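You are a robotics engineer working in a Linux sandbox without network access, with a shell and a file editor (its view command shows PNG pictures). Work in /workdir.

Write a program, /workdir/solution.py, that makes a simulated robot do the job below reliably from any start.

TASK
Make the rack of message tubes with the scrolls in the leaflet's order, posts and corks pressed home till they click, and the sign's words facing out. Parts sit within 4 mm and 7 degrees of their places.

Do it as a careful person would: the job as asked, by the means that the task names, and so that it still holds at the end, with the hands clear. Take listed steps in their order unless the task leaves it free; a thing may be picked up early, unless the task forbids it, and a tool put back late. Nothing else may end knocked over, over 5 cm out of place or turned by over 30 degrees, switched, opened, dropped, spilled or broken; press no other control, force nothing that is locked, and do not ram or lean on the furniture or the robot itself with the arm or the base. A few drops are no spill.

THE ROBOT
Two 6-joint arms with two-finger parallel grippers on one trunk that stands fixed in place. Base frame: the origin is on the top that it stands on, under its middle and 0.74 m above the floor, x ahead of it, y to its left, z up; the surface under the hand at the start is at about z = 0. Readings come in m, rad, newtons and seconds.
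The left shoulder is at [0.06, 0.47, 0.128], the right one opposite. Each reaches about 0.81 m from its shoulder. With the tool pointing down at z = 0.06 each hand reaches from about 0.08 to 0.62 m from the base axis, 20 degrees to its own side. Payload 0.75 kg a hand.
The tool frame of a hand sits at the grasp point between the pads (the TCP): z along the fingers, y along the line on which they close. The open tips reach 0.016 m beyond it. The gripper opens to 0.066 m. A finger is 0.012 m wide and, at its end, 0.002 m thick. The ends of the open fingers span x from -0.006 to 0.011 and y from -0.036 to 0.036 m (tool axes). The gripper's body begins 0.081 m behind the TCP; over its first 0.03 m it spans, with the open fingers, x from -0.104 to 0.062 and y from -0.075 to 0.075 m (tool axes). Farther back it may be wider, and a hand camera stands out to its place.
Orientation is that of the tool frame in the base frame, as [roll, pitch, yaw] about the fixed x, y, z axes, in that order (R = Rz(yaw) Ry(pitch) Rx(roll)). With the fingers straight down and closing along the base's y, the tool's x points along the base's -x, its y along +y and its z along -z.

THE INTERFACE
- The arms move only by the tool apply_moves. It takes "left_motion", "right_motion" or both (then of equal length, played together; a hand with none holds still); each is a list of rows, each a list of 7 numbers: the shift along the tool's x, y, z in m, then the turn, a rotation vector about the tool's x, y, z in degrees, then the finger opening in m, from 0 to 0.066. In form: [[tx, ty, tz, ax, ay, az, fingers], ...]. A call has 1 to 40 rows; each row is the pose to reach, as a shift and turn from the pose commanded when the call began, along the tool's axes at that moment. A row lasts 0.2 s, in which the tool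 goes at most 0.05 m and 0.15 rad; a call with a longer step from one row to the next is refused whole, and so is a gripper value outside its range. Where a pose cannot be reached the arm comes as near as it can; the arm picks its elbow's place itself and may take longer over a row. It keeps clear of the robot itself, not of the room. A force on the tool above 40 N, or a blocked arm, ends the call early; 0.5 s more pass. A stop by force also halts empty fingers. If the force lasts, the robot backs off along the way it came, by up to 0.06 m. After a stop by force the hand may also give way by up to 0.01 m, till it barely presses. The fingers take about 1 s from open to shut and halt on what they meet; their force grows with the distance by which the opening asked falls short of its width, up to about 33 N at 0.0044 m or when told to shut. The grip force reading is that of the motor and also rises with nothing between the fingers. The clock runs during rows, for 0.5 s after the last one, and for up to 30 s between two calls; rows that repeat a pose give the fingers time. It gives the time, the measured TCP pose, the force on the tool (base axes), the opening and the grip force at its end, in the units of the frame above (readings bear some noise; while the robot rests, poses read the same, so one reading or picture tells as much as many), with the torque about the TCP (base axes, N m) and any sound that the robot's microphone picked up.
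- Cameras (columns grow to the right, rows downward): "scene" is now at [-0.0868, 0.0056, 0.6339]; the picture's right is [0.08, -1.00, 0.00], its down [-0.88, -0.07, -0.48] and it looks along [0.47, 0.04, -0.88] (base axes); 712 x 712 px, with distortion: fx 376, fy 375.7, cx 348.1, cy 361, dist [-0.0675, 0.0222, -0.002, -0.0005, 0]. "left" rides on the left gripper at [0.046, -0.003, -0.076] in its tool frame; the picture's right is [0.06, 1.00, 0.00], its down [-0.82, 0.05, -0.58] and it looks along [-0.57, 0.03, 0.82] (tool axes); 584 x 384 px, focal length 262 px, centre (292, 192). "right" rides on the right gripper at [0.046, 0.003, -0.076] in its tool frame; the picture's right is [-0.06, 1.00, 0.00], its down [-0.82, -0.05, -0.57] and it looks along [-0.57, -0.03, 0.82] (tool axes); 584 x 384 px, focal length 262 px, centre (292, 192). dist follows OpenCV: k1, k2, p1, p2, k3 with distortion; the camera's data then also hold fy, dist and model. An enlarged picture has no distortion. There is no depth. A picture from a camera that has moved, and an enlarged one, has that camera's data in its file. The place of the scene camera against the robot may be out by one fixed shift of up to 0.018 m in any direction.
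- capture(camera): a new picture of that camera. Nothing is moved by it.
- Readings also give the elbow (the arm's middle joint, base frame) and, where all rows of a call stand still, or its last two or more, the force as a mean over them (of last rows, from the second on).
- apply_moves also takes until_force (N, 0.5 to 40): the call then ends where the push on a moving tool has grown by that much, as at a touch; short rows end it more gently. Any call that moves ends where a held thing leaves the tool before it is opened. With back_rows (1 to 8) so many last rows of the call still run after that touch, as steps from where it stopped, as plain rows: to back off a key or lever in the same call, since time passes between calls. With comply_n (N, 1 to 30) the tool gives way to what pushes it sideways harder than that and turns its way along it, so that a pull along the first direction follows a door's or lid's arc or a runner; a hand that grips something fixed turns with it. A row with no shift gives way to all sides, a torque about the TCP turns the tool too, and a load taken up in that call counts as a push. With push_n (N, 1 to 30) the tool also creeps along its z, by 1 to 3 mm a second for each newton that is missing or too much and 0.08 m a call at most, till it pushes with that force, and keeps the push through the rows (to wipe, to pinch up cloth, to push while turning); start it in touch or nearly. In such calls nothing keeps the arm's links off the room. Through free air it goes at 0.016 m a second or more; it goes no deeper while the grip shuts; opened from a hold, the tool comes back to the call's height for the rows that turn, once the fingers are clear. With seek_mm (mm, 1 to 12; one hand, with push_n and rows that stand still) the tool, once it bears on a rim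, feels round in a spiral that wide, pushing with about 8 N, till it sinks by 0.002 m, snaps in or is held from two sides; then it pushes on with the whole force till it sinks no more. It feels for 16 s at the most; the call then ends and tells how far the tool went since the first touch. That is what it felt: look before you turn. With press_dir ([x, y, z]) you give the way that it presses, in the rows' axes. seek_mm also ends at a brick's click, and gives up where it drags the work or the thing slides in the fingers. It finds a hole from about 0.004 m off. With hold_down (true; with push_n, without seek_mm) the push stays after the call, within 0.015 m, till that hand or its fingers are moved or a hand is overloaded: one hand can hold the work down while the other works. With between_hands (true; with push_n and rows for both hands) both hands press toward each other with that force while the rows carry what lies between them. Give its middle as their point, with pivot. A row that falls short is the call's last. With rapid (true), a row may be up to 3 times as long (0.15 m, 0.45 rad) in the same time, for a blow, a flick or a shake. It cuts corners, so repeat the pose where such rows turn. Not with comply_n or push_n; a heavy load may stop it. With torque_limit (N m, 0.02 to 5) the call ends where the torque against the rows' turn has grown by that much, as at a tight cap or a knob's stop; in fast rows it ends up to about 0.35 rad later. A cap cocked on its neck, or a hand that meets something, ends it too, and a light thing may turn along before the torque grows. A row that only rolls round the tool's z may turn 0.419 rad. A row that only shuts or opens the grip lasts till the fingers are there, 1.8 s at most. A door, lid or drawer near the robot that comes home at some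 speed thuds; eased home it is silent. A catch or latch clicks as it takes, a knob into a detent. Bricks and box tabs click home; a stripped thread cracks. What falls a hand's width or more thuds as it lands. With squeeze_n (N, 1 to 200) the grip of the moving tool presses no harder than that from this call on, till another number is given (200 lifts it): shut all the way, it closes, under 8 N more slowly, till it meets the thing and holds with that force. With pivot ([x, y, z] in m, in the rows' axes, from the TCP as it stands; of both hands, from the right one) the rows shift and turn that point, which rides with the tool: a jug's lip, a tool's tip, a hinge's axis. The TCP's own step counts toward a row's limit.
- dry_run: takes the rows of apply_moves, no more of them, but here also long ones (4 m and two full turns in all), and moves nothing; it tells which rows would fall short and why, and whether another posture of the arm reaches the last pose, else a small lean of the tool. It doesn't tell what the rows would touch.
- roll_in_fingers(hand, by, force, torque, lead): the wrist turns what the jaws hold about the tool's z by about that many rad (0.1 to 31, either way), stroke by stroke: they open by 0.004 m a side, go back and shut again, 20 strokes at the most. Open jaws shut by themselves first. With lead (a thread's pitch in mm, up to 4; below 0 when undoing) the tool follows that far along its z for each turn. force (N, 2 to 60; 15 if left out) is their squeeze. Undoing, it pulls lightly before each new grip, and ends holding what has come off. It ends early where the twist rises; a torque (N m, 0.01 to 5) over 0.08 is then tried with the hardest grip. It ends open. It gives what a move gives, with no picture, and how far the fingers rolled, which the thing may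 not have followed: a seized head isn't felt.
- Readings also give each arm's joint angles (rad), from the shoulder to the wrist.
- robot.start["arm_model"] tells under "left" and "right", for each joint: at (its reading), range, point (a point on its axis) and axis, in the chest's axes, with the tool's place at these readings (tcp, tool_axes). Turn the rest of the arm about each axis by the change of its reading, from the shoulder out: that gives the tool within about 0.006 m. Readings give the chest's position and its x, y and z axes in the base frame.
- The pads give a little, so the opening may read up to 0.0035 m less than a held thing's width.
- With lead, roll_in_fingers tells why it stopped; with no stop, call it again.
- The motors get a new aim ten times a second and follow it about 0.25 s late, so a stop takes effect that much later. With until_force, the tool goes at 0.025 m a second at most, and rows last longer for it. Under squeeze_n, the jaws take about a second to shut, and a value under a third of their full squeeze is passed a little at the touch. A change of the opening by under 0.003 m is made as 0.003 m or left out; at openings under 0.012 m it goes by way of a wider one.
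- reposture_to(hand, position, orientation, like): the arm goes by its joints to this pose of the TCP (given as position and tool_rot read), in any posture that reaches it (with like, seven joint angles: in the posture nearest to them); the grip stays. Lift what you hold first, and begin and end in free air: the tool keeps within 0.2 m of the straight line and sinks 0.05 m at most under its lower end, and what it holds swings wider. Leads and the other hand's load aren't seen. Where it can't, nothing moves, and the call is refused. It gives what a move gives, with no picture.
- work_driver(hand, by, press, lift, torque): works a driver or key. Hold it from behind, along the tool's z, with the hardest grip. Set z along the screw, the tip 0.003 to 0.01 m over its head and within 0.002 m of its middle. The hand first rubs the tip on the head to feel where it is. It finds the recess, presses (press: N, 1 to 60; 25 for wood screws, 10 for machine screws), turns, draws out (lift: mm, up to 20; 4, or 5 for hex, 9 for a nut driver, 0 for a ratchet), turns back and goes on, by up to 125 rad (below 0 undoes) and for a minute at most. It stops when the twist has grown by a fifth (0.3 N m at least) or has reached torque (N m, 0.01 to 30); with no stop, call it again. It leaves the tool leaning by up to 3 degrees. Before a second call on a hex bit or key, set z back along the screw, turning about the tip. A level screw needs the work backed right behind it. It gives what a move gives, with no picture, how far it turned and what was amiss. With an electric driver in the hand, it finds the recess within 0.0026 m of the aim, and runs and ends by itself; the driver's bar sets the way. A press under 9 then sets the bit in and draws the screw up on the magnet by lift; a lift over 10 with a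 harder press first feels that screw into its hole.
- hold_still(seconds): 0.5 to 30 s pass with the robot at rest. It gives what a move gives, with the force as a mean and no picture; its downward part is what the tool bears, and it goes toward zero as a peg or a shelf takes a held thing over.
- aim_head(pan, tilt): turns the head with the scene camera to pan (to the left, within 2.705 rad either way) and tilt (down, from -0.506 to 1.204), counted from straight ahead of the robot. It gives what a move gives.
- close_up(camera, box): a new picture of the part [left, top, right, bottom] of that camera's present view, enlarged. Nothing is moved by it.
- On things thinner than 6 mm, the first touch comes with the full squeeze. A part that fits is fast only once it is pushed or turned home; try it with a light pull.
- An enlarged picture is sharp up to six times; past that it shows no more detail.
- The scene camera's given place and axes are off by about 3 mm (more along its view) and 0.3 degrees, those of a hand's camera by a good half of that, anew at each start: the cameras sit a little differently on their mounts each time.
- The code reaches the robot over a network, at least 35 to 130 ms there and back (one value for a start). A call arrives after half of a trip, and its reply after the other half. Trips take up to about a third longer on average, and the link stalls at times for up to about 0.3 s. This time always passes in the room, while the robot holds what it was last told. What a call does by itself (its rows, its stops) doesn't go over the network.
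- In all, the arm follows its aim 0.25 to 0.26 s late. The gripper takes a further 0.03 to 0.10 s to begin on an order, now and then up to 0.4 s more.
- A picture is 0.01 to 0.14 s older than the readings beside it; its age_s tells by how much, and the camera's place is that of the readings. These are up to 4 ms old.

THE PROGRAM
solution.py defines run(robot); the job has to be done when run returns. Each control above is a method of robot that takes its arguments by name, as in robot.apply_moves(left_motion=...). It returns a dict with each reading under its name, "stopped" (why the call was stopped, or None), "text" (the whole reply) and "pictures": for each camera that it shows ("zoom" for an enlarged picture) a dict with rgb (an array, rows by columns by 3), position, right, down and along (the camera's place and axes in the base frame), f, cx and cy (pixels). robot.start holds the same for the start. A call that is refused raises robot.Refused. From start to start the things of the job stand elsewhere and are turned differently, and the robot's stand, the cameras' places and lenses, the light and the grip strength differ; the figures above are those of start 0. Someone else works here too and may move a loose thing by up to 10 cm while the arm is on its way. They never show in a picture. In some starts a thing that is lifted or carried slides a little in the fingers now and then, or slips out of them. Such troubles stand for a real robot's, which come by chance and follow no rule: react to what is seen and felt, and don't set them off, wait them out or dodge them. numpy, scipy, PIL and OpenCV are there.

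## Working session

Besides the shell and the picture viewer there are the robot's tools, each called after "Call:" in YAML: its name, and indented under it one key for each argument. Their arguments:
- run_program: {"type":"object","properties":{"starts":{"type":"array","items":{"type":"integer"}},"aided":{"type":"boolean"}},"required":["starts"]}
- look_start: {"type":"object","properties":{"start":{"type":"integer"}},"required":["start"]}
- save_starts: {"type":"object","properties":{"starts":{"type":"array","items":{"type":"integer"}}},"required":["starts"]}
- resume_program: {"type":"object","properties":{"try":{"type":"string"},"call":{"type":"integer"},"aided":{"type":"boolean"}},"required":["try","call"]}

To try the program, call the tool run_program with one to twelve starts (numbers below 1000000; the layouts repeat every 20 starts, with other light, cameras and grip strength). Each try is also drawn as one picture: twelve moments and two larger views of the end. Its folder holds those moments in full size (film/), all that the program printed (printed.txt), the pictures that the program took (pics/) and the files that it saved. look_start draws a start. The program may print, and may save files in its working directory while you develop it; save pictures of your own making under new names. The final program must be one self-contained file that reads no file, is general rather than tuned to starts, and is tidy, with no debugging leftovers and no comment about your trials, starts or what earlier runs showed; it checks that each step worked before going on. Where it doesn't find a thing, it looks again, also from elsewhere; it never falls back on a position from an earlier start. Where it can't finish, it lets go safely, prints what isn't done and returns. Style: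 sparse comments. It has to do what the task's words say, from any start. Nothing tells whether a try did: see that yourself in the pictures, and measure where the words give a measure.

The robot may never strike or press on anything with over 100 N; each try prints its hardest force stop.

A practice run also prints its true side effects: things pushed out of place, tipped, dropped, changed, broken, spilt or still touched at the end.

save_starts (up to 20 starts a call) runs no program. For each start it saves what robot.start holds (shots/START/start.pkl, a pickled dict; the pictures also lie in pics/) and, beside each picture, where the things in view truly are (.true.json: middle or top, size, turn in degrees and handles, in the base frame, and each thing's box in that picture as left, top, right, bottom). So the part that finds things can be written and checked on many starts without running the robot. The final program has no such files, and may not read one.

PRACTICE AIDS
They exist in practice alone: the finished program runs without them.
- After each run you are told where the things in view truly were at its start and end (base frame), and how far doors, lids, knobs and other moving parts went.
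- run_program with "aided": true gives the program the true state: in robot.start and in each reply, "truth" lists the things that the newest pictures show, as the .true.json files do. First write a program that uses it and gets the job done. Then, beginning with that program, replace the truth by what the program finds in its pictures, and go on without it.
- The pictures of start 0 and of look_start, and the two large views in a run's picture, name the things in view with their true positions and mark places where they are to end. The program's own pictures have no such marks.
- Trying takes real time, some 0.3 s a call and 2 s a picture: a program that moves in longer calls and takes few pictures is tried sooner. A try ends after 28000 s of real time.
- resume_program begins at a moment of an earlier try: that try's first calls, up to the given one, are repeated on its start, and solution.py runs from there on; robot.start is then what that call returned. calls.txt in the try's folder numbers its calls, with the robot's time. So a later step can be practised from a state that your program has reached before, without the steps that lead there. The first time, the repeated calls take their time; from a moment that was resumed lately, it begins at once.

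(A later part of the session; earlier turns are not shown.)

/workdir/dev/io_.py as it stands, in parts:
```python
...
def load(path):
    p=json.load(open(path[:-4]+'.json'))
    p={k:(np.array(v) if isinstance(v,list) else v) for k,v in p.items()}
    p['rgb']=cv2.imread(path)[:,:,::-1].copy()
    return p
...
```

View /workdir/v/a.png

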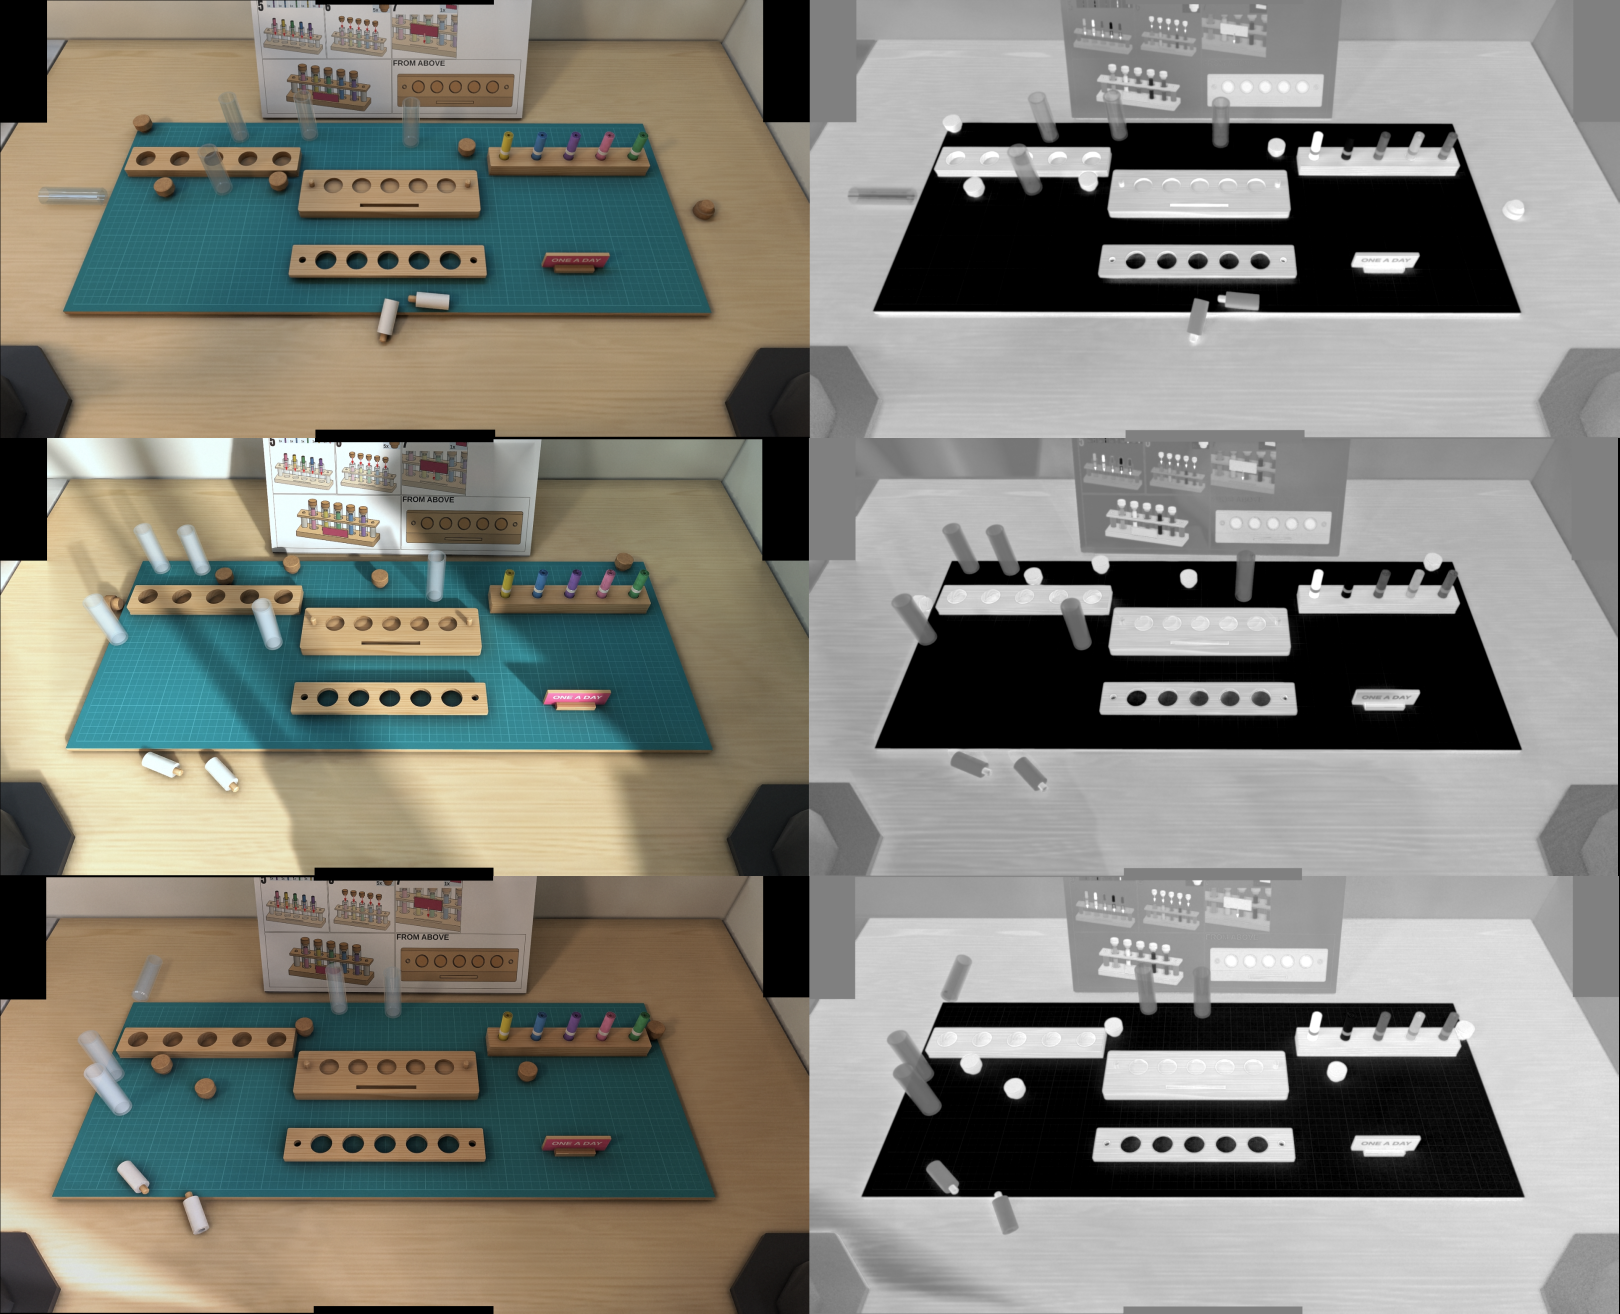

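```bash
cd /workdir; ls; ls dev runs | head -80; wc -l dev/*.py; cat dev/core.py
```

```text
dev
mont.py
pics
runs
shots
solution.py
start0
tab.py
v
dev:
__pycache__
core.py
hand.py
handposes.pkl
io_.py
kin.py
mosaics.pkl
see.py
t1.py
t10.py
t11.py
t12.py
t2.py
t3.py
t4.py
t5.py
t5b.py
t6.py
t7.py
t8.py
t9.py

runs:
002_start1
003_start0
004_start0
005_start0
005_start1
005_start2
005_start3
005_start4
005_start5
005_start6
005_start7
005_start8
005_start9
006_start0
006_start5
  124 dev/core.py
   70 dev/hand.py
   16 dev/io_.py
   23 dev/kin.py
   39 dev/see.py
   14 dev/t1.py
   12 dev/t10.py
    8 dev/t11.py
   16 dev/t12.py
   13 dev/t2.py
   17 dev/t3.py
   17 dev/t4.py
   31 dev/t5.py
   34 dev/t5b.py
   14 dev/t6.py
   12 dev/t7.py
   24 dev/t8.py
   28 dev/t9.py
  512 total
import numpy as np, cv2
from scipy.spatial.transform import Rotation as Rot
MAT=(0.16,0.40,0.010)
UP=np.array([0,0,1.])
def unit(v): return v/(np.linalg.norm(v,axis=-1,keepdims=True)+1e-12)
def frame(p=(0,0,0),R=None):
    T=np.eye(4); T[:3,3]=p
    if R is not None: T[:3,:3]=R
    return T
def rot(v): return Rot.from_rotvec(v).as_matrix()
def nudged(T,x): return frame(T[:3,3]+x[:3],rot(x[3:6])@T[:3,:3])
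def carry(T,P): return P@T[:3,:3].T+T[:3,3]
inv=np.linalg.inv
def given(pic):
    u,_,v=np.linalg.svd(np.c_[pic['right'],pic['down'],pic['along']])
    return frame(pic['position'],u@v)
class View:
    def __init__(s,pic,T):
        s.T=T; s.f=pic['f']; s.c=np.array([pic['cx']-.5,pic['cy']-.5]); s.rgb=pic['rgb']
        s.size=np.array(s.rgb.shape[1::-1])
        s.img=cv2.GaussianBlur(s.rgb.astype('f4'),(0,0),0.7); s.log=np.log(s.img+8)
        s.warm=s.log[...,0]-(s.log[...,1]+s.log[...,2])/2
    def project(s,P,T=None):
        T=s.T if T is None else T
        d=(P-T[:3,3])@T[:3,:3]
        return d[...,:2]/np.maximum(d[...,2:],1e-3)*s.f+s.c
    def inside(s,uv,m=2): return ((uv>m)&(uv<s.size-1-m)).all(-1)
    def at(s,img,uv):
        m=uv.reshape(len(uv),-1,2).astype('f4')
        return cv2.remap(img,m,None,cv2.INTER_LINEAR,borderMode=cv2.BORDER_REPLICATE).reshape(uv.shape[:-1]+img.shape[2:])
    def floor(s,uv,z):
        d=np.concatenate([(uv-s.c)/s.f,np.ones_like(uv[...,:1])],-1)@s.T[:3,:3].T
        return s.T[:3,3]+d*((z-s.T[2,3])/np.minimum(d[...,2],-1e-3))[...,None]
def normals(v,P,D):
    uv=v.project(P); t=v.project(P+D*1e-3)-uv
    k=np.linalg.norm(t,axis=1); t=t/(k[:,None]+1e-9)
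    return uv,t,np.c_[t[:,1],-t[:,0]],k
def peak(S,w):
    i=np.argmax((S*w)[:,1:-1],1)+1; r=np.arange(len(S))
    a,b,c=S[r,i-1],S[r,i],S[r,i+1]
    ok=(b>=a)&(b>=c)
    return i+np.clip(.5*(a-c)/np.minimum(a-2*b+c,-1e-9),-.5,.5)-S.shape[1]//2,b*ok
def edges(v,P,D,reach,kind='any'):
    uv,t,n,k=normals(v,P,D)
    st=max(1,reach/12); s=np.arange(-int(reach/st)-2,int(reach/st)+3)*st
    G=uv[:,None,None]+s[None,:,None,None]*n[:,None,None]+np.array([-1.5,0,1.5])[None,None,:,None]*t[:,None,None]
    p=v.at(v.img,G).mean(2); d=(p[:,2:]-p[:,:-2])/(p.mean((1,2))[:,None,None]+10)
    S=np.linalg.norm(d,axis=2) if kind=='any' else d@[-1,.5,.5]
    o,b=peak(np.minimum(S,9),np.exp(-.5*(s[1:-1]/reach)**2))
    ok=v.inside(uv)&(b>(0.04 if kind=='any' else .06))&(v.at(v.free,G[:,:,1]).min(1)>.5)
    return ok,uv+n*(o*st)[:,None],n
def gridpts():
    a=np.arange(-15,16)*.01; b=np.arange(-39,40)*.01
    P=[(x,y+.005,MAT[2],0,1,0) for x in a for y in b[:-1]]+[(x+.005,y,MAT[2],1,0,0) for x in a[:-1] for y in b]
    P=np.array(P); return P[:,:3],P[:,3:]
GP,GD=gridpts()
def gridlines(v,reach):
    uv=v.project(GP); m=v.inside(uv,4)
    m[m]=v.at(v.clean,uv[m][:,None])[:,0]>.9
    P,D=GP[m],GD[m]
    if len(P)<10: return P,uv[m],uv[m],np.zeros(0)
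    uv,t,n,k=normals(v,P,D)
    N=D[:,[1,0,2]]; g=np.abs(((v.project(P+N*1e-3)-uv)*n).sum(1))
    m=(g>.55); P,D,uv,t,n,k,g=[a[m] for a in (P,D,uv,t,n,k,g)]
    s=np.arange(-15,16)*.4
    G=uv[:,None,None]+(s[None,:]*g[:,None])[...,None,None]*n[:,None,None]+(np.linspace(-3,3,5)[None,:]*k[:,None])[:,None,:,None]*t[:,None,None]
    p=v.at(v.grey,G).mean(2)
    p=(p[:,2:]+p[:,1:-1]+p[:,:-2])/3
    S=p[:,4:-4]-np.maximum(p[:,8:],p[:,:-8])*.5-(p[:,8:]+p[:,:-8])/4
    o,b=peak(S,np.exp(-.5*(s[5:-5]/reach)**2))
    ok=b>.004
    return P[ok],(uv+n*(o*.4*g)[:,None])[ok],n[ok],g[ok]
def prepare(v):
    w=v.warm
    v.grey=v.log.mean(2)
    v.teal=np.clip((-0.25-w)/0.2+.5,0,1).astype('f4')
    v.clean=cv2.erode(v.teal,np.ones((5,5)))
    v.free=np.ones_like(w)
def solve(fun,n,prior,scale,iters=4,x=None):
    x=np.zeros(n) if x is None else x
    for _ in range(iters):
        r=fun(x); J=np.stack([(fun(x+e*1e-5)-r)/1e-5 for e in np.eye(n)],1)
        w=1/(1+(r/scale)**2)**2/scale**2
        H=J.T@(J*w[:,None])+prior
        x=x-np.linalg.solve(H,J.T@(w*r)+prior@x)
    return x,H,fun(x)
def line(a,b,step=.004):
    a,b=np.array(a,float),np.array(b,float); n=max(2,int(np.linalg.norm(b-a)/step))
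    t=(np.arange(n)[:,None]+.5)/n
    return np.c_[a+(b-a)*t,np.tile(unit(b-a),(n,1))]
def rect(x,y,hx,hy,z,cut=.004,step=.004):
    return np.vstack([line((x-hx,y+hy-cut,z),(x-hx,y-hy+cut,z),step),line((x-hx+cut,y-hy,z),(x+hx-cut,y-hy,z),step),line((x+hx,y-hy+cut,z),(x+hx,y+hy-cut,z),step),line((x+hx-cut,y+hy,z),(x-hx+cut,y+hy,z),step)])
def ring(x,y,r,z,n=24):
    a=np.arange(n)*2*np.pi/n; c,s=np.cos(a),np.sin(a)
    return np.c_[x+r*c,y+r*s,z+0*a,-s,c,0*a]
def draw(v,P,col=(255,0,0),img=None,k=1):
    img=cv2.resize(v.rgb,None,fx=k,fy=k,interpolation=cv2.INTER_CUBIC) if img is None else img
    for u in (v.project(P[:,:3])+.5)*k-.5:
        if abs(u).max()<5000: cv2.circle(img,tuple((u*8).astype(int)),8,col,-1,cv2.LINE_AA,3)
    return img
def show(ims,cols,name='v/a.png'):
    h=max(i.shape[0] for i in ims);w=max(i.shape[1] for i in ims)
    W=np.zeros((h*((len(ims)+cols-1)//cols),w*cols,3),'u1')
    for k,i in enumerate(ims): W[k//cols*h:k//cols*h+i.shape[0],k%cols*w:k%cols*w+i.shape[1]]=i
    cv2.imwrite(name,W[:,:,::-1])
def scene_cal(pics):
    T=given(pics[0]); T[:3,3]-=[0.365,0.015,0]
    vs=[View(p,T) for p in pics]
    for v in vs: prepare(v)
    E=rect(0,0,*MAT,step=.01)
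    for reach in (50,25,10,4):
        obs=[]
        for v in vs:
            ok,q,n=edges(v,E[:,:3],E[:,3:],reach,'teal'); obs.append((v,E[ok,:3],q[ok],n[ok]))
        x,H,r=solve(lambda x:np.concatenate([((v.project(P,nudged(T,x))-q)*n).sum(1) for v,P,q,n in obs]),6,np.diag(1/np.array([.02]*3+[.01]*3)**2),reach/2)
        T=nudged(T,x)
        for v in vs: v.T=T
    for reach in (3,1.5,1):
        obs=[(v,)+gridlines(v,reach) for v in vs]
        fun=lambda x:np.concatenate([((v.project(P,nudged(T,x))-q)*n).sum(1)/g for v,P,q,n,g in obs])
        x,H,r=solve(fun,6,np.diag(1/np.array([.02]*3+[.01]*3)**2),reach/2)
        T=nudged(T,x)
        for v in vs: v.T=T
    return vs,r,obs
```

```bash
cd /workdir; cat dev/hand.py dev/kin.py dev/see.py dev/io_.py; cat solution.py
```

```text
from core import *
BOX={'base':(0.015,0,.036,.125,.010,.026),'tb':(0.072,.26,.022,.125,.010,.026),'sb':(0.072,-.26,.018,.115,.010,.032),'plate':(-.095,0,.022,.125,.018,.024),'sign':(-.095,-.24,.0025,.04,.010,.04)}
def corners(b):
    x,y,hx,hy,z0,z1=b
    return np.array([(x+i*hx,y+j*hy,z) for i in(-1,1) for j in(-1,1) for z in (z0,z1)])
def hidden(eye,P,boxes,grow=-.0004):
    d=eye-P; h=np.zeros(len(P),bool)
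    d=np.where(abs(d)<1e-9,1e-9,d)
    for b in boxes:
        c=corners(b); a=(c.min(0)-grow-P)/d; e=(c.max(0)+grow-P)/d
        h|=np.maximum(np.minimum(a,e).max(1),0)<np.minimum(np.maximum(a,e).min(1),1)
    return h
def finger_mask(v,C,w,grow=4):
    m=np.ones(v.rgb.shape[:2],'u1')
    for s in (-1,1):
        P=np.array([(x,s*(w/2+y),z) for z,xs,ys in ((.016,(-.003,.009),(-.001,.002)),(-.045,(-.03,.028),(.002,.026))) for x in xs for y in ys])
        uv=v.project(P,C)
        cv2.fillConvexPoly(m,cv2.convexHull(np.clip(uv,-2e4,2e4).astype('i4')),0)
    k=int(grow*v.f/262)*2+1
    return cv2.erode(m,np.ones((k,k))).astype('f4')
def tool(r,h): return frame(r[h+'_position'],Rot.from_euler('xyz',r[h+'_tool_rot']).as_matrix())
def teal_map(eye):
    m=-np.ones((200,300),'f4')
    px=lambda P:((P[:,[1,0]]/.004+[150,100])*8).astype('i4')
    cv2.fillConvexPoly(m,cv2.convexHull(px(rect(0,0,*MAT,cut=0,step=.002))),1,8,3)
    for b in BOX.values():
        c=corners(b); c=eye+(c-eye)*((MAT[2]-eye[2])/(c[:,2:]-eye[2]))
        cv2.fillConvexPoly(m,cv2.convexHull(px(c)),-1,8,3)
    return cv2.GaussianBlur(m,(0,0),1)
def coarse(v,cov):
    rng=np.random.default_rng(0)
    uv=np.stack(np.meshgrid(np.arange(4,v.size[0],10),np.arange(4,v.size[1],10)),-1).reshape(-1,2)
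    uv=uv[v.free[uv[:,1],uv[:,0]]>.5]; lab=v.teal[uv[:,1],uv[:,0]]*2-1
    d=np.c_[(uv-v.c)/v.f,np.ones(len(uv))]@v.T[:3,:3].T
    mu=np.zeros(6); S=cov.copy(); info=inv(cov)
    for it in range(7):
        m=teal_map(v.T[:3,3]+mu[:3])
        X=rng.multivariate_normal(mu,S,300); X[0]=mu
        D=d@rot(X[:,3:]).transpose(0,2,1); p=v.T[:3,3]+X[:,:3]
        Q=p[:,None,:2]+D[...,:2]*((MAT[2]-p[:,2:])/np.minimum(D[...,2],-1e-3))[...,None]
        sc=(v.at(m,np.clip(Q[...,::-1]/.004+[150,100],-5,400))*lab).sum(1)/4-.5*((X@info)*X).sum(1)
        top=X[np.argsort(-sc)[:25]]; S=np.cov(top.T)*1.5+.08*S; mu=top.mean(0)
    v.T=nudged(v.T,mu)
def sees_mat(eye,P):
    Q=eye+(P-eye)*((MAT[2]-eye[2])/(P[:,2:]-eye[2]))
    return (abs(Q[:,:2])<MAT[:2]).all(1)&~hidden(eye,Q,BOX.values(),0)
def outline(eye):
    E=[rect(0,0,*MAT,step=.006)]
    for b in BOX.values():
        x,y,hx,hy,z0,z1=b
        E+=[rect(x,y,hx,hy,z) for z in (z0,z1)]
    E=np.vstack(E)
    N=unit(np.cross(E[:,3:],eye-E[:,:3]))*.0005
    a,b=sees_mat(eye,E[:,:3]+N),sees_mat(eye,E[:,:3]-N)
    E[a,3:]*=-1
    return E[a!=b]
def locate(v,cov):
    T0=v.T; info=inv(cov)
    coarse(v,cov); Tc=v.T
    x=np.r_[v.T[:3,3]-T0[:3,3],Rot.from_matrix(v.T[:3,:3]@T0[:3,:3].T).as_rotvec()]
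    for reach in (8,4,3):
        E=outline(v.T[:3,3]); ok,q,n=edges(v,E[:,:3],E[:,3:],reach,'teal'); P,q,n=E[ok,:3],q[ok],n[ok]
        x,H,r=solve(lambda x:((v.project(P,nudged(T0,x))-q)*n).sum(1),6,info,reach/2,x=x); v.T=nudged(T0,x)
    Te=v.T; ne=len(r)
    for reach in (2.5,1.5,1,1):
        P,q,n,g=gridlines(v,reach)
        if len(P)<30: return 0,0,ne,Tc,Te,H
        x,H,r=solve(lambda x:((v.project(P,nudged(T0,x))-q)*n).sum(1)/g,6,info,reach/2,x=x); v.T=nudged(T0,x)
    return len(r),np.mean(abs(r)<.5),ne,Tc,Te,H
def diff(A,B): return np.r_[(A[:3,3]-B[:3,3])*1e3,np.degrees(Rot.from_matrix(A[:3,:3]@B[:3,:3].T).as_rotvec())]
from core import *
L1,L2,L3,OFF=0.30594,0.300,0.1998,0.19740
def rx(a): c,s=np.cos(a),np.sin(a); return np.array([[1,0,0],[0,c,-s],[0,s,c]])
def ry(a): c,s=np.cos(a),np.sin(a); return np.array([[c,0,s],[0,1,0],[-s,0,c]])
def rz(a): c,s=np.cos(a),np.sin(a); return np.array([[c,-s,0],[s,c,0],[0,0,1]])
SIGN={'left':np.array([-1,1,1,-1,1,-1]),'right':np.ones(6)}
SH={'left':np.array([.06,.47,.128]),'right':np.array([.06,-.47,.128])}
def joints(r,h): return np.array(r[h+'_joint angles'])[[0,1,3,4,5,6]]*SIGN[h]
def fk(q,h):
    R0=rz(q[0]); e=SH[h]+R0@ry(q[1]+OFF)[:,2]*L1
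    R2=R0@ry(q[1]+q[2]); w=e+R2[:,2]*L2
    R3=R2@rz(q[3]); R4=R3@ry(q[4]); R=R4@rz(q[5])
    p=w+R[:,2]*L3
    A=np.array([UP,R0[:,1],R0[:,1],R2[:,2],R3[:,1],R[:,2]]); O=np.array([SH[h],SH[h],e,w,w,w])
    return frame(p,R),A,O
def jac(q,h):
    T,A,O=fk(q,h); return np.c_[np.cross(A,T[:3,3]-O),A].T
def ik(T,h,like):
    q=like.copy()
    for _ in range(10):
        F=fk(q,h)[0]; e=np.r_[T[:3,3]-F[:3,3],Rot.from_matrix(T[:3,:3]@F[:3,:3].T).as_rotvec()]
        q=q+np.linalg.lstsq(jac(q,h),e,rcond=1e-3)[0]
    return q
from core import *
from hand import hidden,BOX,corners
SHAPE={'post':[(.009,0,.040),(.004,.040,.050)],'tube':[(.012,0,.085)],'cork':[(.0095,0,.009),(.0128,.009,.021)],'scroll':[(.0065,0,.066)]}
def stitch(pics,f):
    lo=np.min([-np.array([p['cx'],p['cy']])/p['f'] for p in pics],0)*f
    hi=np.max([(np.array(p['rgb'].shape[1::-1])-[p['cx'],p['cy']])/p['f'] for p in pics],0)*f
    size=tuple((hi-lo).astype(int)); acc=np.zeros(size[::-1]+(4,),'f4')
    for p in pics:
        h,w=p['rgb'].shape[:2]; k=f/p['f']
        a=np.minimum.outer(*[np.minimum(np.arange(n),np.arange(n)[::-1]) for n in (h,w)]).astype('f4')[...,None]
        M=np.array([[k,0,-lo[0]-.5-k*(p['cx']-.5)],[0,k,-lo[1]-.5-k*(p['cy']-.5)]])
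        acc+=cv2.warpAffine(np.concatenate([p['rgb']*a,a],2),M,size)
    return dict(pics[0],f=f,cx=-lo[0],cy=-lo[1],rgb=(acc[...,:3]/(acc[...,3:]+1e-3)+.5).astype('u1'))
def upright(axis):
    x=unit(np.cross([.3,1,.01],axis)); return np.c_[x,np.cross(axis,x),axis]
def pierced(eye,P,shape,grow=-.0002):
    d=eye-P; h=np.zeros(len(P),bool)
    a=(d[:,:2]**2).sum(1)+1e-12; b=(d[:,:2]*P[:,:2]).sum(1)/a
    dz=np.where(abs(d[:,2])<1e-9,1e-9,d[:,2])
    for r,z0,z1 in shape:
        s=np.sqrt(np.maximum(b*b-((P[:,:2]**2).sum(1)-(r+grow)**2)/a,0))
        u,w=(z0-grow-P[:,2])/dz,(z1+grow-P[:,2])/dz
        h|=np.maximum(np.maximum(-b-s,np.minimum(u,w)),0)<np.minimum(np.minimum(-b+s,np.maximum(u,w)),1)
    return h
def contour(shape,T,eye,step=.003,clear=False):
    e=carry(inv(T),eye); E=[]
    for r,z0,z1 in shape:
        for s in (-1,1):
            a=np.arctan2(e[1],e[0])+s*np.arccos(min(1,r/np.hypot(*e[:2]))); x,y=r*np.cos(a),r*np.sin(a)
            E.append(line((x,y,z0),(x,y,z1),step))
        E+=[ring(0,0,r,z,int(2*np.pi*r/step)) for z in (z0,z1)]
    E=np.vstack(E)
    return E if clear else E[~pierced(e,E[:,:3],shape)]
def placed(T,E): return np.c_[carry(T,E[:,:3]),E[:,3:]@T[:3,:3].T]
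def truth_pose(t,M):
    kind=[k for k in SHAPE if k in t['name'].split()[-2:]]
    if not kind: return None
    kind=kind[0] if 'scroll' not in t['name'] else 'scroll'
    ti,ya=np.radians([t['tilt'],t['yaw']]); return kind,np.array(t['centre'])-M,ti,ya
import json, glob, pickle, numpy as np, cv2
def load(path):
    p=json.load(open(path[:-4]+'.json'))
    p={k:(np.array(v) if isinstance(v,list) else v) for k,v in p.items()}
    p['rgb']=cv2.imread(path)[:,:,::-1].copy()
    return p
def survey(d):
    am,truth,log=pickle.load(open(d+'/log.pkl','rb'))
    files=sorted(glob.glob(d+'/pics/*.png'))[3:]
    out=[];k=0;last=None
    for n,a,r in log:
        if 't' in r: last=r
        for c,p in r['pictures'].items():
            p=dict(p); p['rgb']=cv2.imread(files[k])[:,:,::-1].copy(); p['file']=files[k]; k+=1
            out.append((a.get('camera'),p,last))
    return am,truth,out
import sys; sys.path.insert(0,'/workdir/dev')
import numpy as np, pickle
from kin import *
from hand import tool
def pose(az,tilt,roll): return rz(az)@ry(np.pi-tilt)@rz(roll)
def run(robot):
    log=[]; h='left'
    P=np.array([.388,.015,.15]); az=np.arctan2(P[1]-.47,P[0]-.06)
    robot.reposture_to(hand='right',position=[0.25,-0.45,0.30],orientation=[np.pi,0,np.pi])
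    T=frame(P,pose(az,.45,0.5))
    r=robot.reposture_to(hand=h,position=list(P),orientation=list(Rot.from_matrix(T[:3,:3]).as_euler('xyz')))
    q0=ik(T,h,joints(r,h)); st={'T':T}
    def play(tag,qs):
        rows=[]
        for q in qs:
            D=inv(st['T'])@fk(q,h)[0]
            rows.append([*D[:3,3],*np.degrees(Rot.from_matrix(D[:3,:3]).as_rotvec()),.066])
        r=robot.apply_moves(left_motion=rows); st['T']=fk(qs[-1],h)[0]
        log.append((tag,qs[-1]-q0,ik(tool(r,h),h,q0)-q0,r[h+'_ft_force'],r['stopped']))
    for j in range(6):
        a=.03 if j in(1,2) else .02
        for k in list(range(1,9))+list(range(7,-9,-1))+list(range(-7,1)):
            play(('ramp',j),[q0+np.eye(6)[j]*a*k/8])
    rng=np.random.default_rng(0)
    amp=np.array([.008,.025,.015,.01,.015,.015])
    for k in range(12):
        play(('away',),[q0+rng.normal(0,.015,6)]*2)
        play(('dither',),[q0+amp*(-1)**(i//2)*(1-(i//2)/8) for i in range(16)]+[q0])
    for k in range(10):
        play(('away',),[q0+rng.normal(0,.015,6)]*2)
        play(('appr',),[ik(frame(P+[0,0,z],T[:3,:3]),h,q0) for z in (.02,.02,.016,.012,.008,.005,.003,.001,0)])
    for k in range(6): play(('rest',),[q0]*8)
    pickle.dump((q0,log),open('log.pkl','wb'))
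```

View /workdir/start0/pics/000_scene.png

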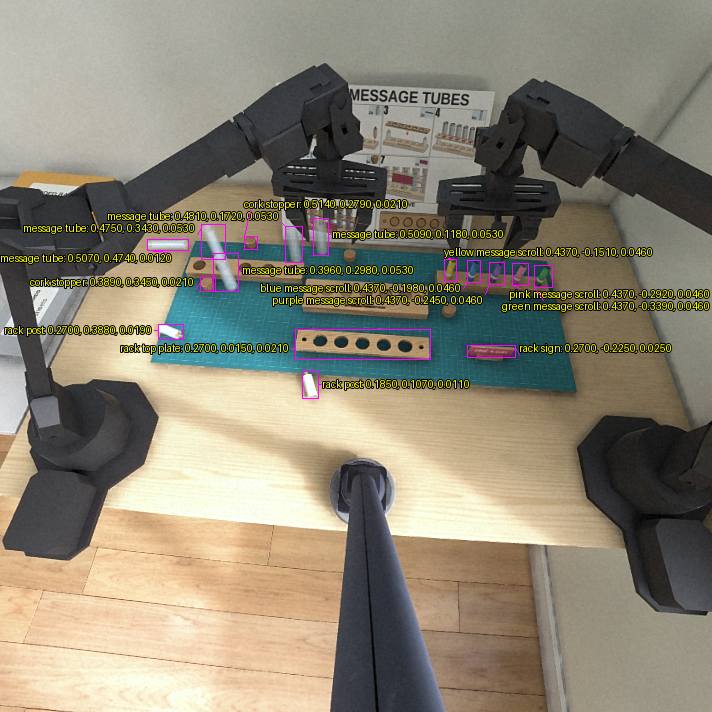

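```bash
cd /workdir; cat dev/t12.py dev/t11.py tab.py; ls runs/005_start0 runs/005_start0/pics | head -60; python3 -c "
import pickle
am,tr,log=pickle.load(open('runs/005_start0/log.pkl','rb'))
for t in tr: print(t)
for n,a,r in log[:16]: print(n,a)
"
```

```text
import sys; sys.path.insert(0,'dev')
from io_ import *; from see import *
np.set_printoptions(precision=2,suppress=True,linewidth=200)
ims=[];out=[]
for s in range(10):
    am,truth,pics=survey(f'runs/005_start{s}')
    vs=scene_cal([p for c,p,_ in pics[2:8]])[0]
    pic=stitch([p for c,p,_ in pics[2:8]],1300); v=View(pic,vs[0].T); out.append((pic,v.T,truth))
    ch=np.stack([v.log[...,0]-v.log[...,2],v.log[...,1]-(v.log[...,0]+v.log[...,2])/2,v.log.mean(2)],-1)
    f=lambda P:np.median(v.at(ch,v.project(np.array(P,float)[None]+np.random.randn(30,3)*.001)[:,None])[:,0],0)
    print(s,'mat',f([-.05,.2,.01]),f([-.03,-.3,.01]),'table',f([-.2,-.2,0]),f([.22,.35,0]),'base',f([0,.09,.026]),'leaf',f([.25,-.1,.1]))
    for k in ('tube','post','cork'):
        print('   ',k,*[f(np.array(t['centre'])-[.365,.015,0]+[0,0,dz]) for t in truth if k in t['name'] for dz in ((.0,) if k!='cork' else (0,.01))])
    if s in (2,4,5): ims.append(np.clip(np.hstack([pic['rgb'],np.repeat(ch[...,:1]*170+128,3,2)]),0,255).astype('u1'))
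pickle.dump(out,open('dev/mosaics.pkl','wb'))
show([cv2.resize(i,None,fx=.42,fy=.42,interpolation=cv2.INTER_AREA) for i in ims],1)
import sys; sys.path.insert(0,'dev')
from io_ import *; from see import *
d='runs/003_start0/pics/'
a=load(d+'010_zoom.png')['rgb']; b=load(d+'011_zoom.png')['rgb'];c=load(d+'012_zoom.png')['rgb']
am,truth,pics=survey('runs/005_start7'); e=pics[2][1]['rgb']
am,truth,pics=survey('runs/005_start6'); g=pics[2][1]['rgb']
z=lambda i,x,y,h:cv2.resize(i[y-h:y+h,x-h:x+h],(360,360),interpolation=cv2.INTER_CUBIC)
show([z(a,655,235,45),z(a,175,305,45),z(e,512,290,45),z(g,120,578,45),z(b,135,230,90),z(b,365,335,90),z(load(d+'009_zoom.png')['rgb'],165,250,70),z(a,375,480,110)],4)
import json,glob,sys
for s in range(20):
    th={}
    for c in ['scene','left','right']:
        for t in json.load(open(f'shots/{s}/pics/000_{c}.true.json'))['things']:
            th[(t['name'],tuple(t['centre']))]=t
    print('--',s)
    names=sorted(set(k[0] for k in th))
    for n in names:
        l=[t for k,t in th.items() if k[0]==n]
        if 'scroll' in n: continue
        print('  ',n,' | '.join('%.3f %.3f %.3f y%d t%d'%(*t['centre'],t['yaw'],t['tilt']) for t in l))
    print('   ',[(t['name'][:3],t['centre'][0],t['centre'][1]) for k,t in sorted(th.items(),key=lambda a:-a[0][1][1]) if 'scroll' in k[0]])
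runs/005_start0:
calls.txt
film
film.png
log.pkl
pics
printed.txt
solution.py

runs/005_start0/pics:
000_left.json
000_left.png
000_right.json
000_right.png
000_scene.json
000_scene.png
004_scene.json
004_scene.png
005_zoom.json
005_zoom.png
006_zoom.json
006_zoom.png
007_zoom.json
007_zoom.png
008_zoom.json
008_zoom.png
009_zoom.json
009_zoom.png
010_zoom.json
010_zoom.png
011_zoom.json
011_zoom.png
012_zoom.json
012_zoom.png
015_left.json
015_left.png
019_left.json
019_left.png
022_left.json
022_left.png
025_left.json
025_left.png
029_left.json
029_left.png
032_left.json
032_left.png
036_left.json
036_left.png
039_left.json
039_left.png
043_left.json
043_left.png
046_left.json
046_left.png
051_right.json
051_right.png
055_right.json
055_right.png
058_right.json
058_right.png
{'name': 'rack top plate', 'centre': [0.27, 0.015, 0.021], 'size': [0.25, 0.044, 0.006], 'yaw': -90.0, 'tilt': 0, 'foot_top_z': [0.018, 0.024]}
{'name': 'message tube', 'centre': [0.475, 0.343, 0.053], 'size': [0.026, 0.024, 0.085], 'yaw': 100.0, 'tilt': 0, 'foot_top_z': [0.01, 0.095]}
{'name': 'pink message scroll', 'centre': [0.437, -0.292, 0.046], 'size': [0.013, 0.013, 0.066], 'yaw': -90.0, 'tilt': 0, 'foot_top_z': [0.013, 0.079]}
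{'name': 'message tube', 'centre': [0.507, 0.474, 0.012], 'size': [0.026, 0.024, 0.085], 'yaw': -176.0, 'tilt': 90, 'foot_top_z': [-0.005, 0.03]}
{'name': 'yellow message scroll', 'centre': [0.437, -0.151, 0.046], 'size': [0.013, 0.013, 0.066], 'yaw': -90.0, 'tilt': 0, 'foot_top_z': [0.013, 0.079]}
{'name': 'message tube', 'centre': [0.396, 0.298, 0.053], 'size': [0.026, 0.024, 0.085], 'yaw': 178.0, 'tilt': 0, 'foot_top_z': [0.01, 0.095]}
{'name': 'green message scroll', 'centre': [0.437, -0.339, 0.046], 'size': [0.013, 0.013, 0.066], 'yaw': -90.0, 'tilt': 0, 'foot_top_z': [0.013, 0.079]}
{'name': 'message tube', 'centre': [0.509, 0.118, 0.053], 'size': [0.026, 0.024, 0.085], 'yaw': 161.0, 'tilt': 0, 'foot_top_z': [0.01, 0.095]}
{'name': 'blue message scroll', 'centre': [0.437, -0.198, 0.046], 'size': [0.013, 0.013, 0.066], 'yaw': -90.0, 'tilt': 0, 'foot_top_z': [0.013, 0.079]}
{'name': 'message tube', 'centre': [0.481, 0.172, 0.053], 'size': [0.026, 0.024, 0.085], 'yaw': -111.0, 'tilt': 0, 'foot_top_z': [0.01, 0.095]}
{'name': 'purple message scroll', 'centre': [0.437, -0.245, 0.046], 'size': [0.013, 0.013, 0.066], 'yaw': -90.0, 'tilt': 0, 'foot_top_z': [0.013, 0.079]}
{'name': 'rack sign', 'centre': [0.27, -0.225, 0.025], 'size': [0.08, 0.005, 0.03], 'yaw': -90.0, 'tilt': 0, 'foot_top_z': [0.01, 0.04]}
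{'name': 'rack post', 'centre': [0.185, 0.107, 0.011], 'size': [0.018, 0.018, 0.05], 'yaw': -71.0, 'tilt': 83, 'foot_top_z': [-0.003, 0.026]}
{'name': 'rack post', 'centre': [0.27, 0.388, 0.019], 'size': [0.018, 0.018, 0.05], 'yaw': 162.0, 'tilt': 90, 'foot_top_z': [0.008, 0.03]}
{'name': 'cork stopper', 'centre': [0.389, 0.345, 0.021], 'size': [0.026, 0.025, 0.021], 'yaw': -18.0, 'tilt': 0, 'foot_top_z': [0.01, 0.031]}
{'name': 'cork stopper', 'centre': [0.514, 0.279, 0.021], 'size': [0.026, 0.025, 0.021], 'yaw': 39.0, 'tilt': 0, 'foot_top_z': [0.01, 0.031]}
reposture_to {'hand': 'left', 'position': [0.25, 0.45, 0.3], 'orientation': [3.141592653589793, 0, 3.141592653589793]}
reposture_to {'hand': 'right', 'position': [0.25, -0.45, 0.3], 'orientation': [3.141592653589793, 0, 3.141592653589793]}
aim_head {'pan': 0.0, 'tilt': 0.9}
capture {'camera': 'scene'}
close_up {'camera': 'scene', 'box': [71, 116, 606, 651]}
close_up {'camera': 'scene', 'box': [108, 245, 286, 424]}
close_up {'camera': 'scene', 'box': [259, 245, 437, 424]}
close_up {'camera': 'scene', 'box': [409, 246, 588, 424]}
close_up {'camera': 'scene', 'box': [80, 327, 286, 533]}
close_up {'camera': 'scene', 'box': [245, 327, 451, 533]}
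close_up {'camera': 'scene', 'box': [409, 327, 615, 533]}
close_up {'camera': 'scene', 'box': [257, 169, 448, 361]}
reposture_to {'hand': 'left', 'position': [np.float64(0.3338426369211006), np.float64(0.12403880852713545), np.float64(0.17439541729490604)], 'orientation': [np.float64(3.141592653589793), np.float64(2.220446049250313e-16), np.float64(1.4396907055771868)]}
hold_still {'seconds': 0.5}
capture {'camera': 'left'}
reposture_to {'hand': 'left', 'position': [np.float64(0.33637988161757276), np.float64(0.2320513630185248), np.float64(0.19358677370149957)], 'orientation': [np.float64(-3.0784776117308077), np.float64(0.1043100996189319), np.float64(2.9763102765279568)]}
```

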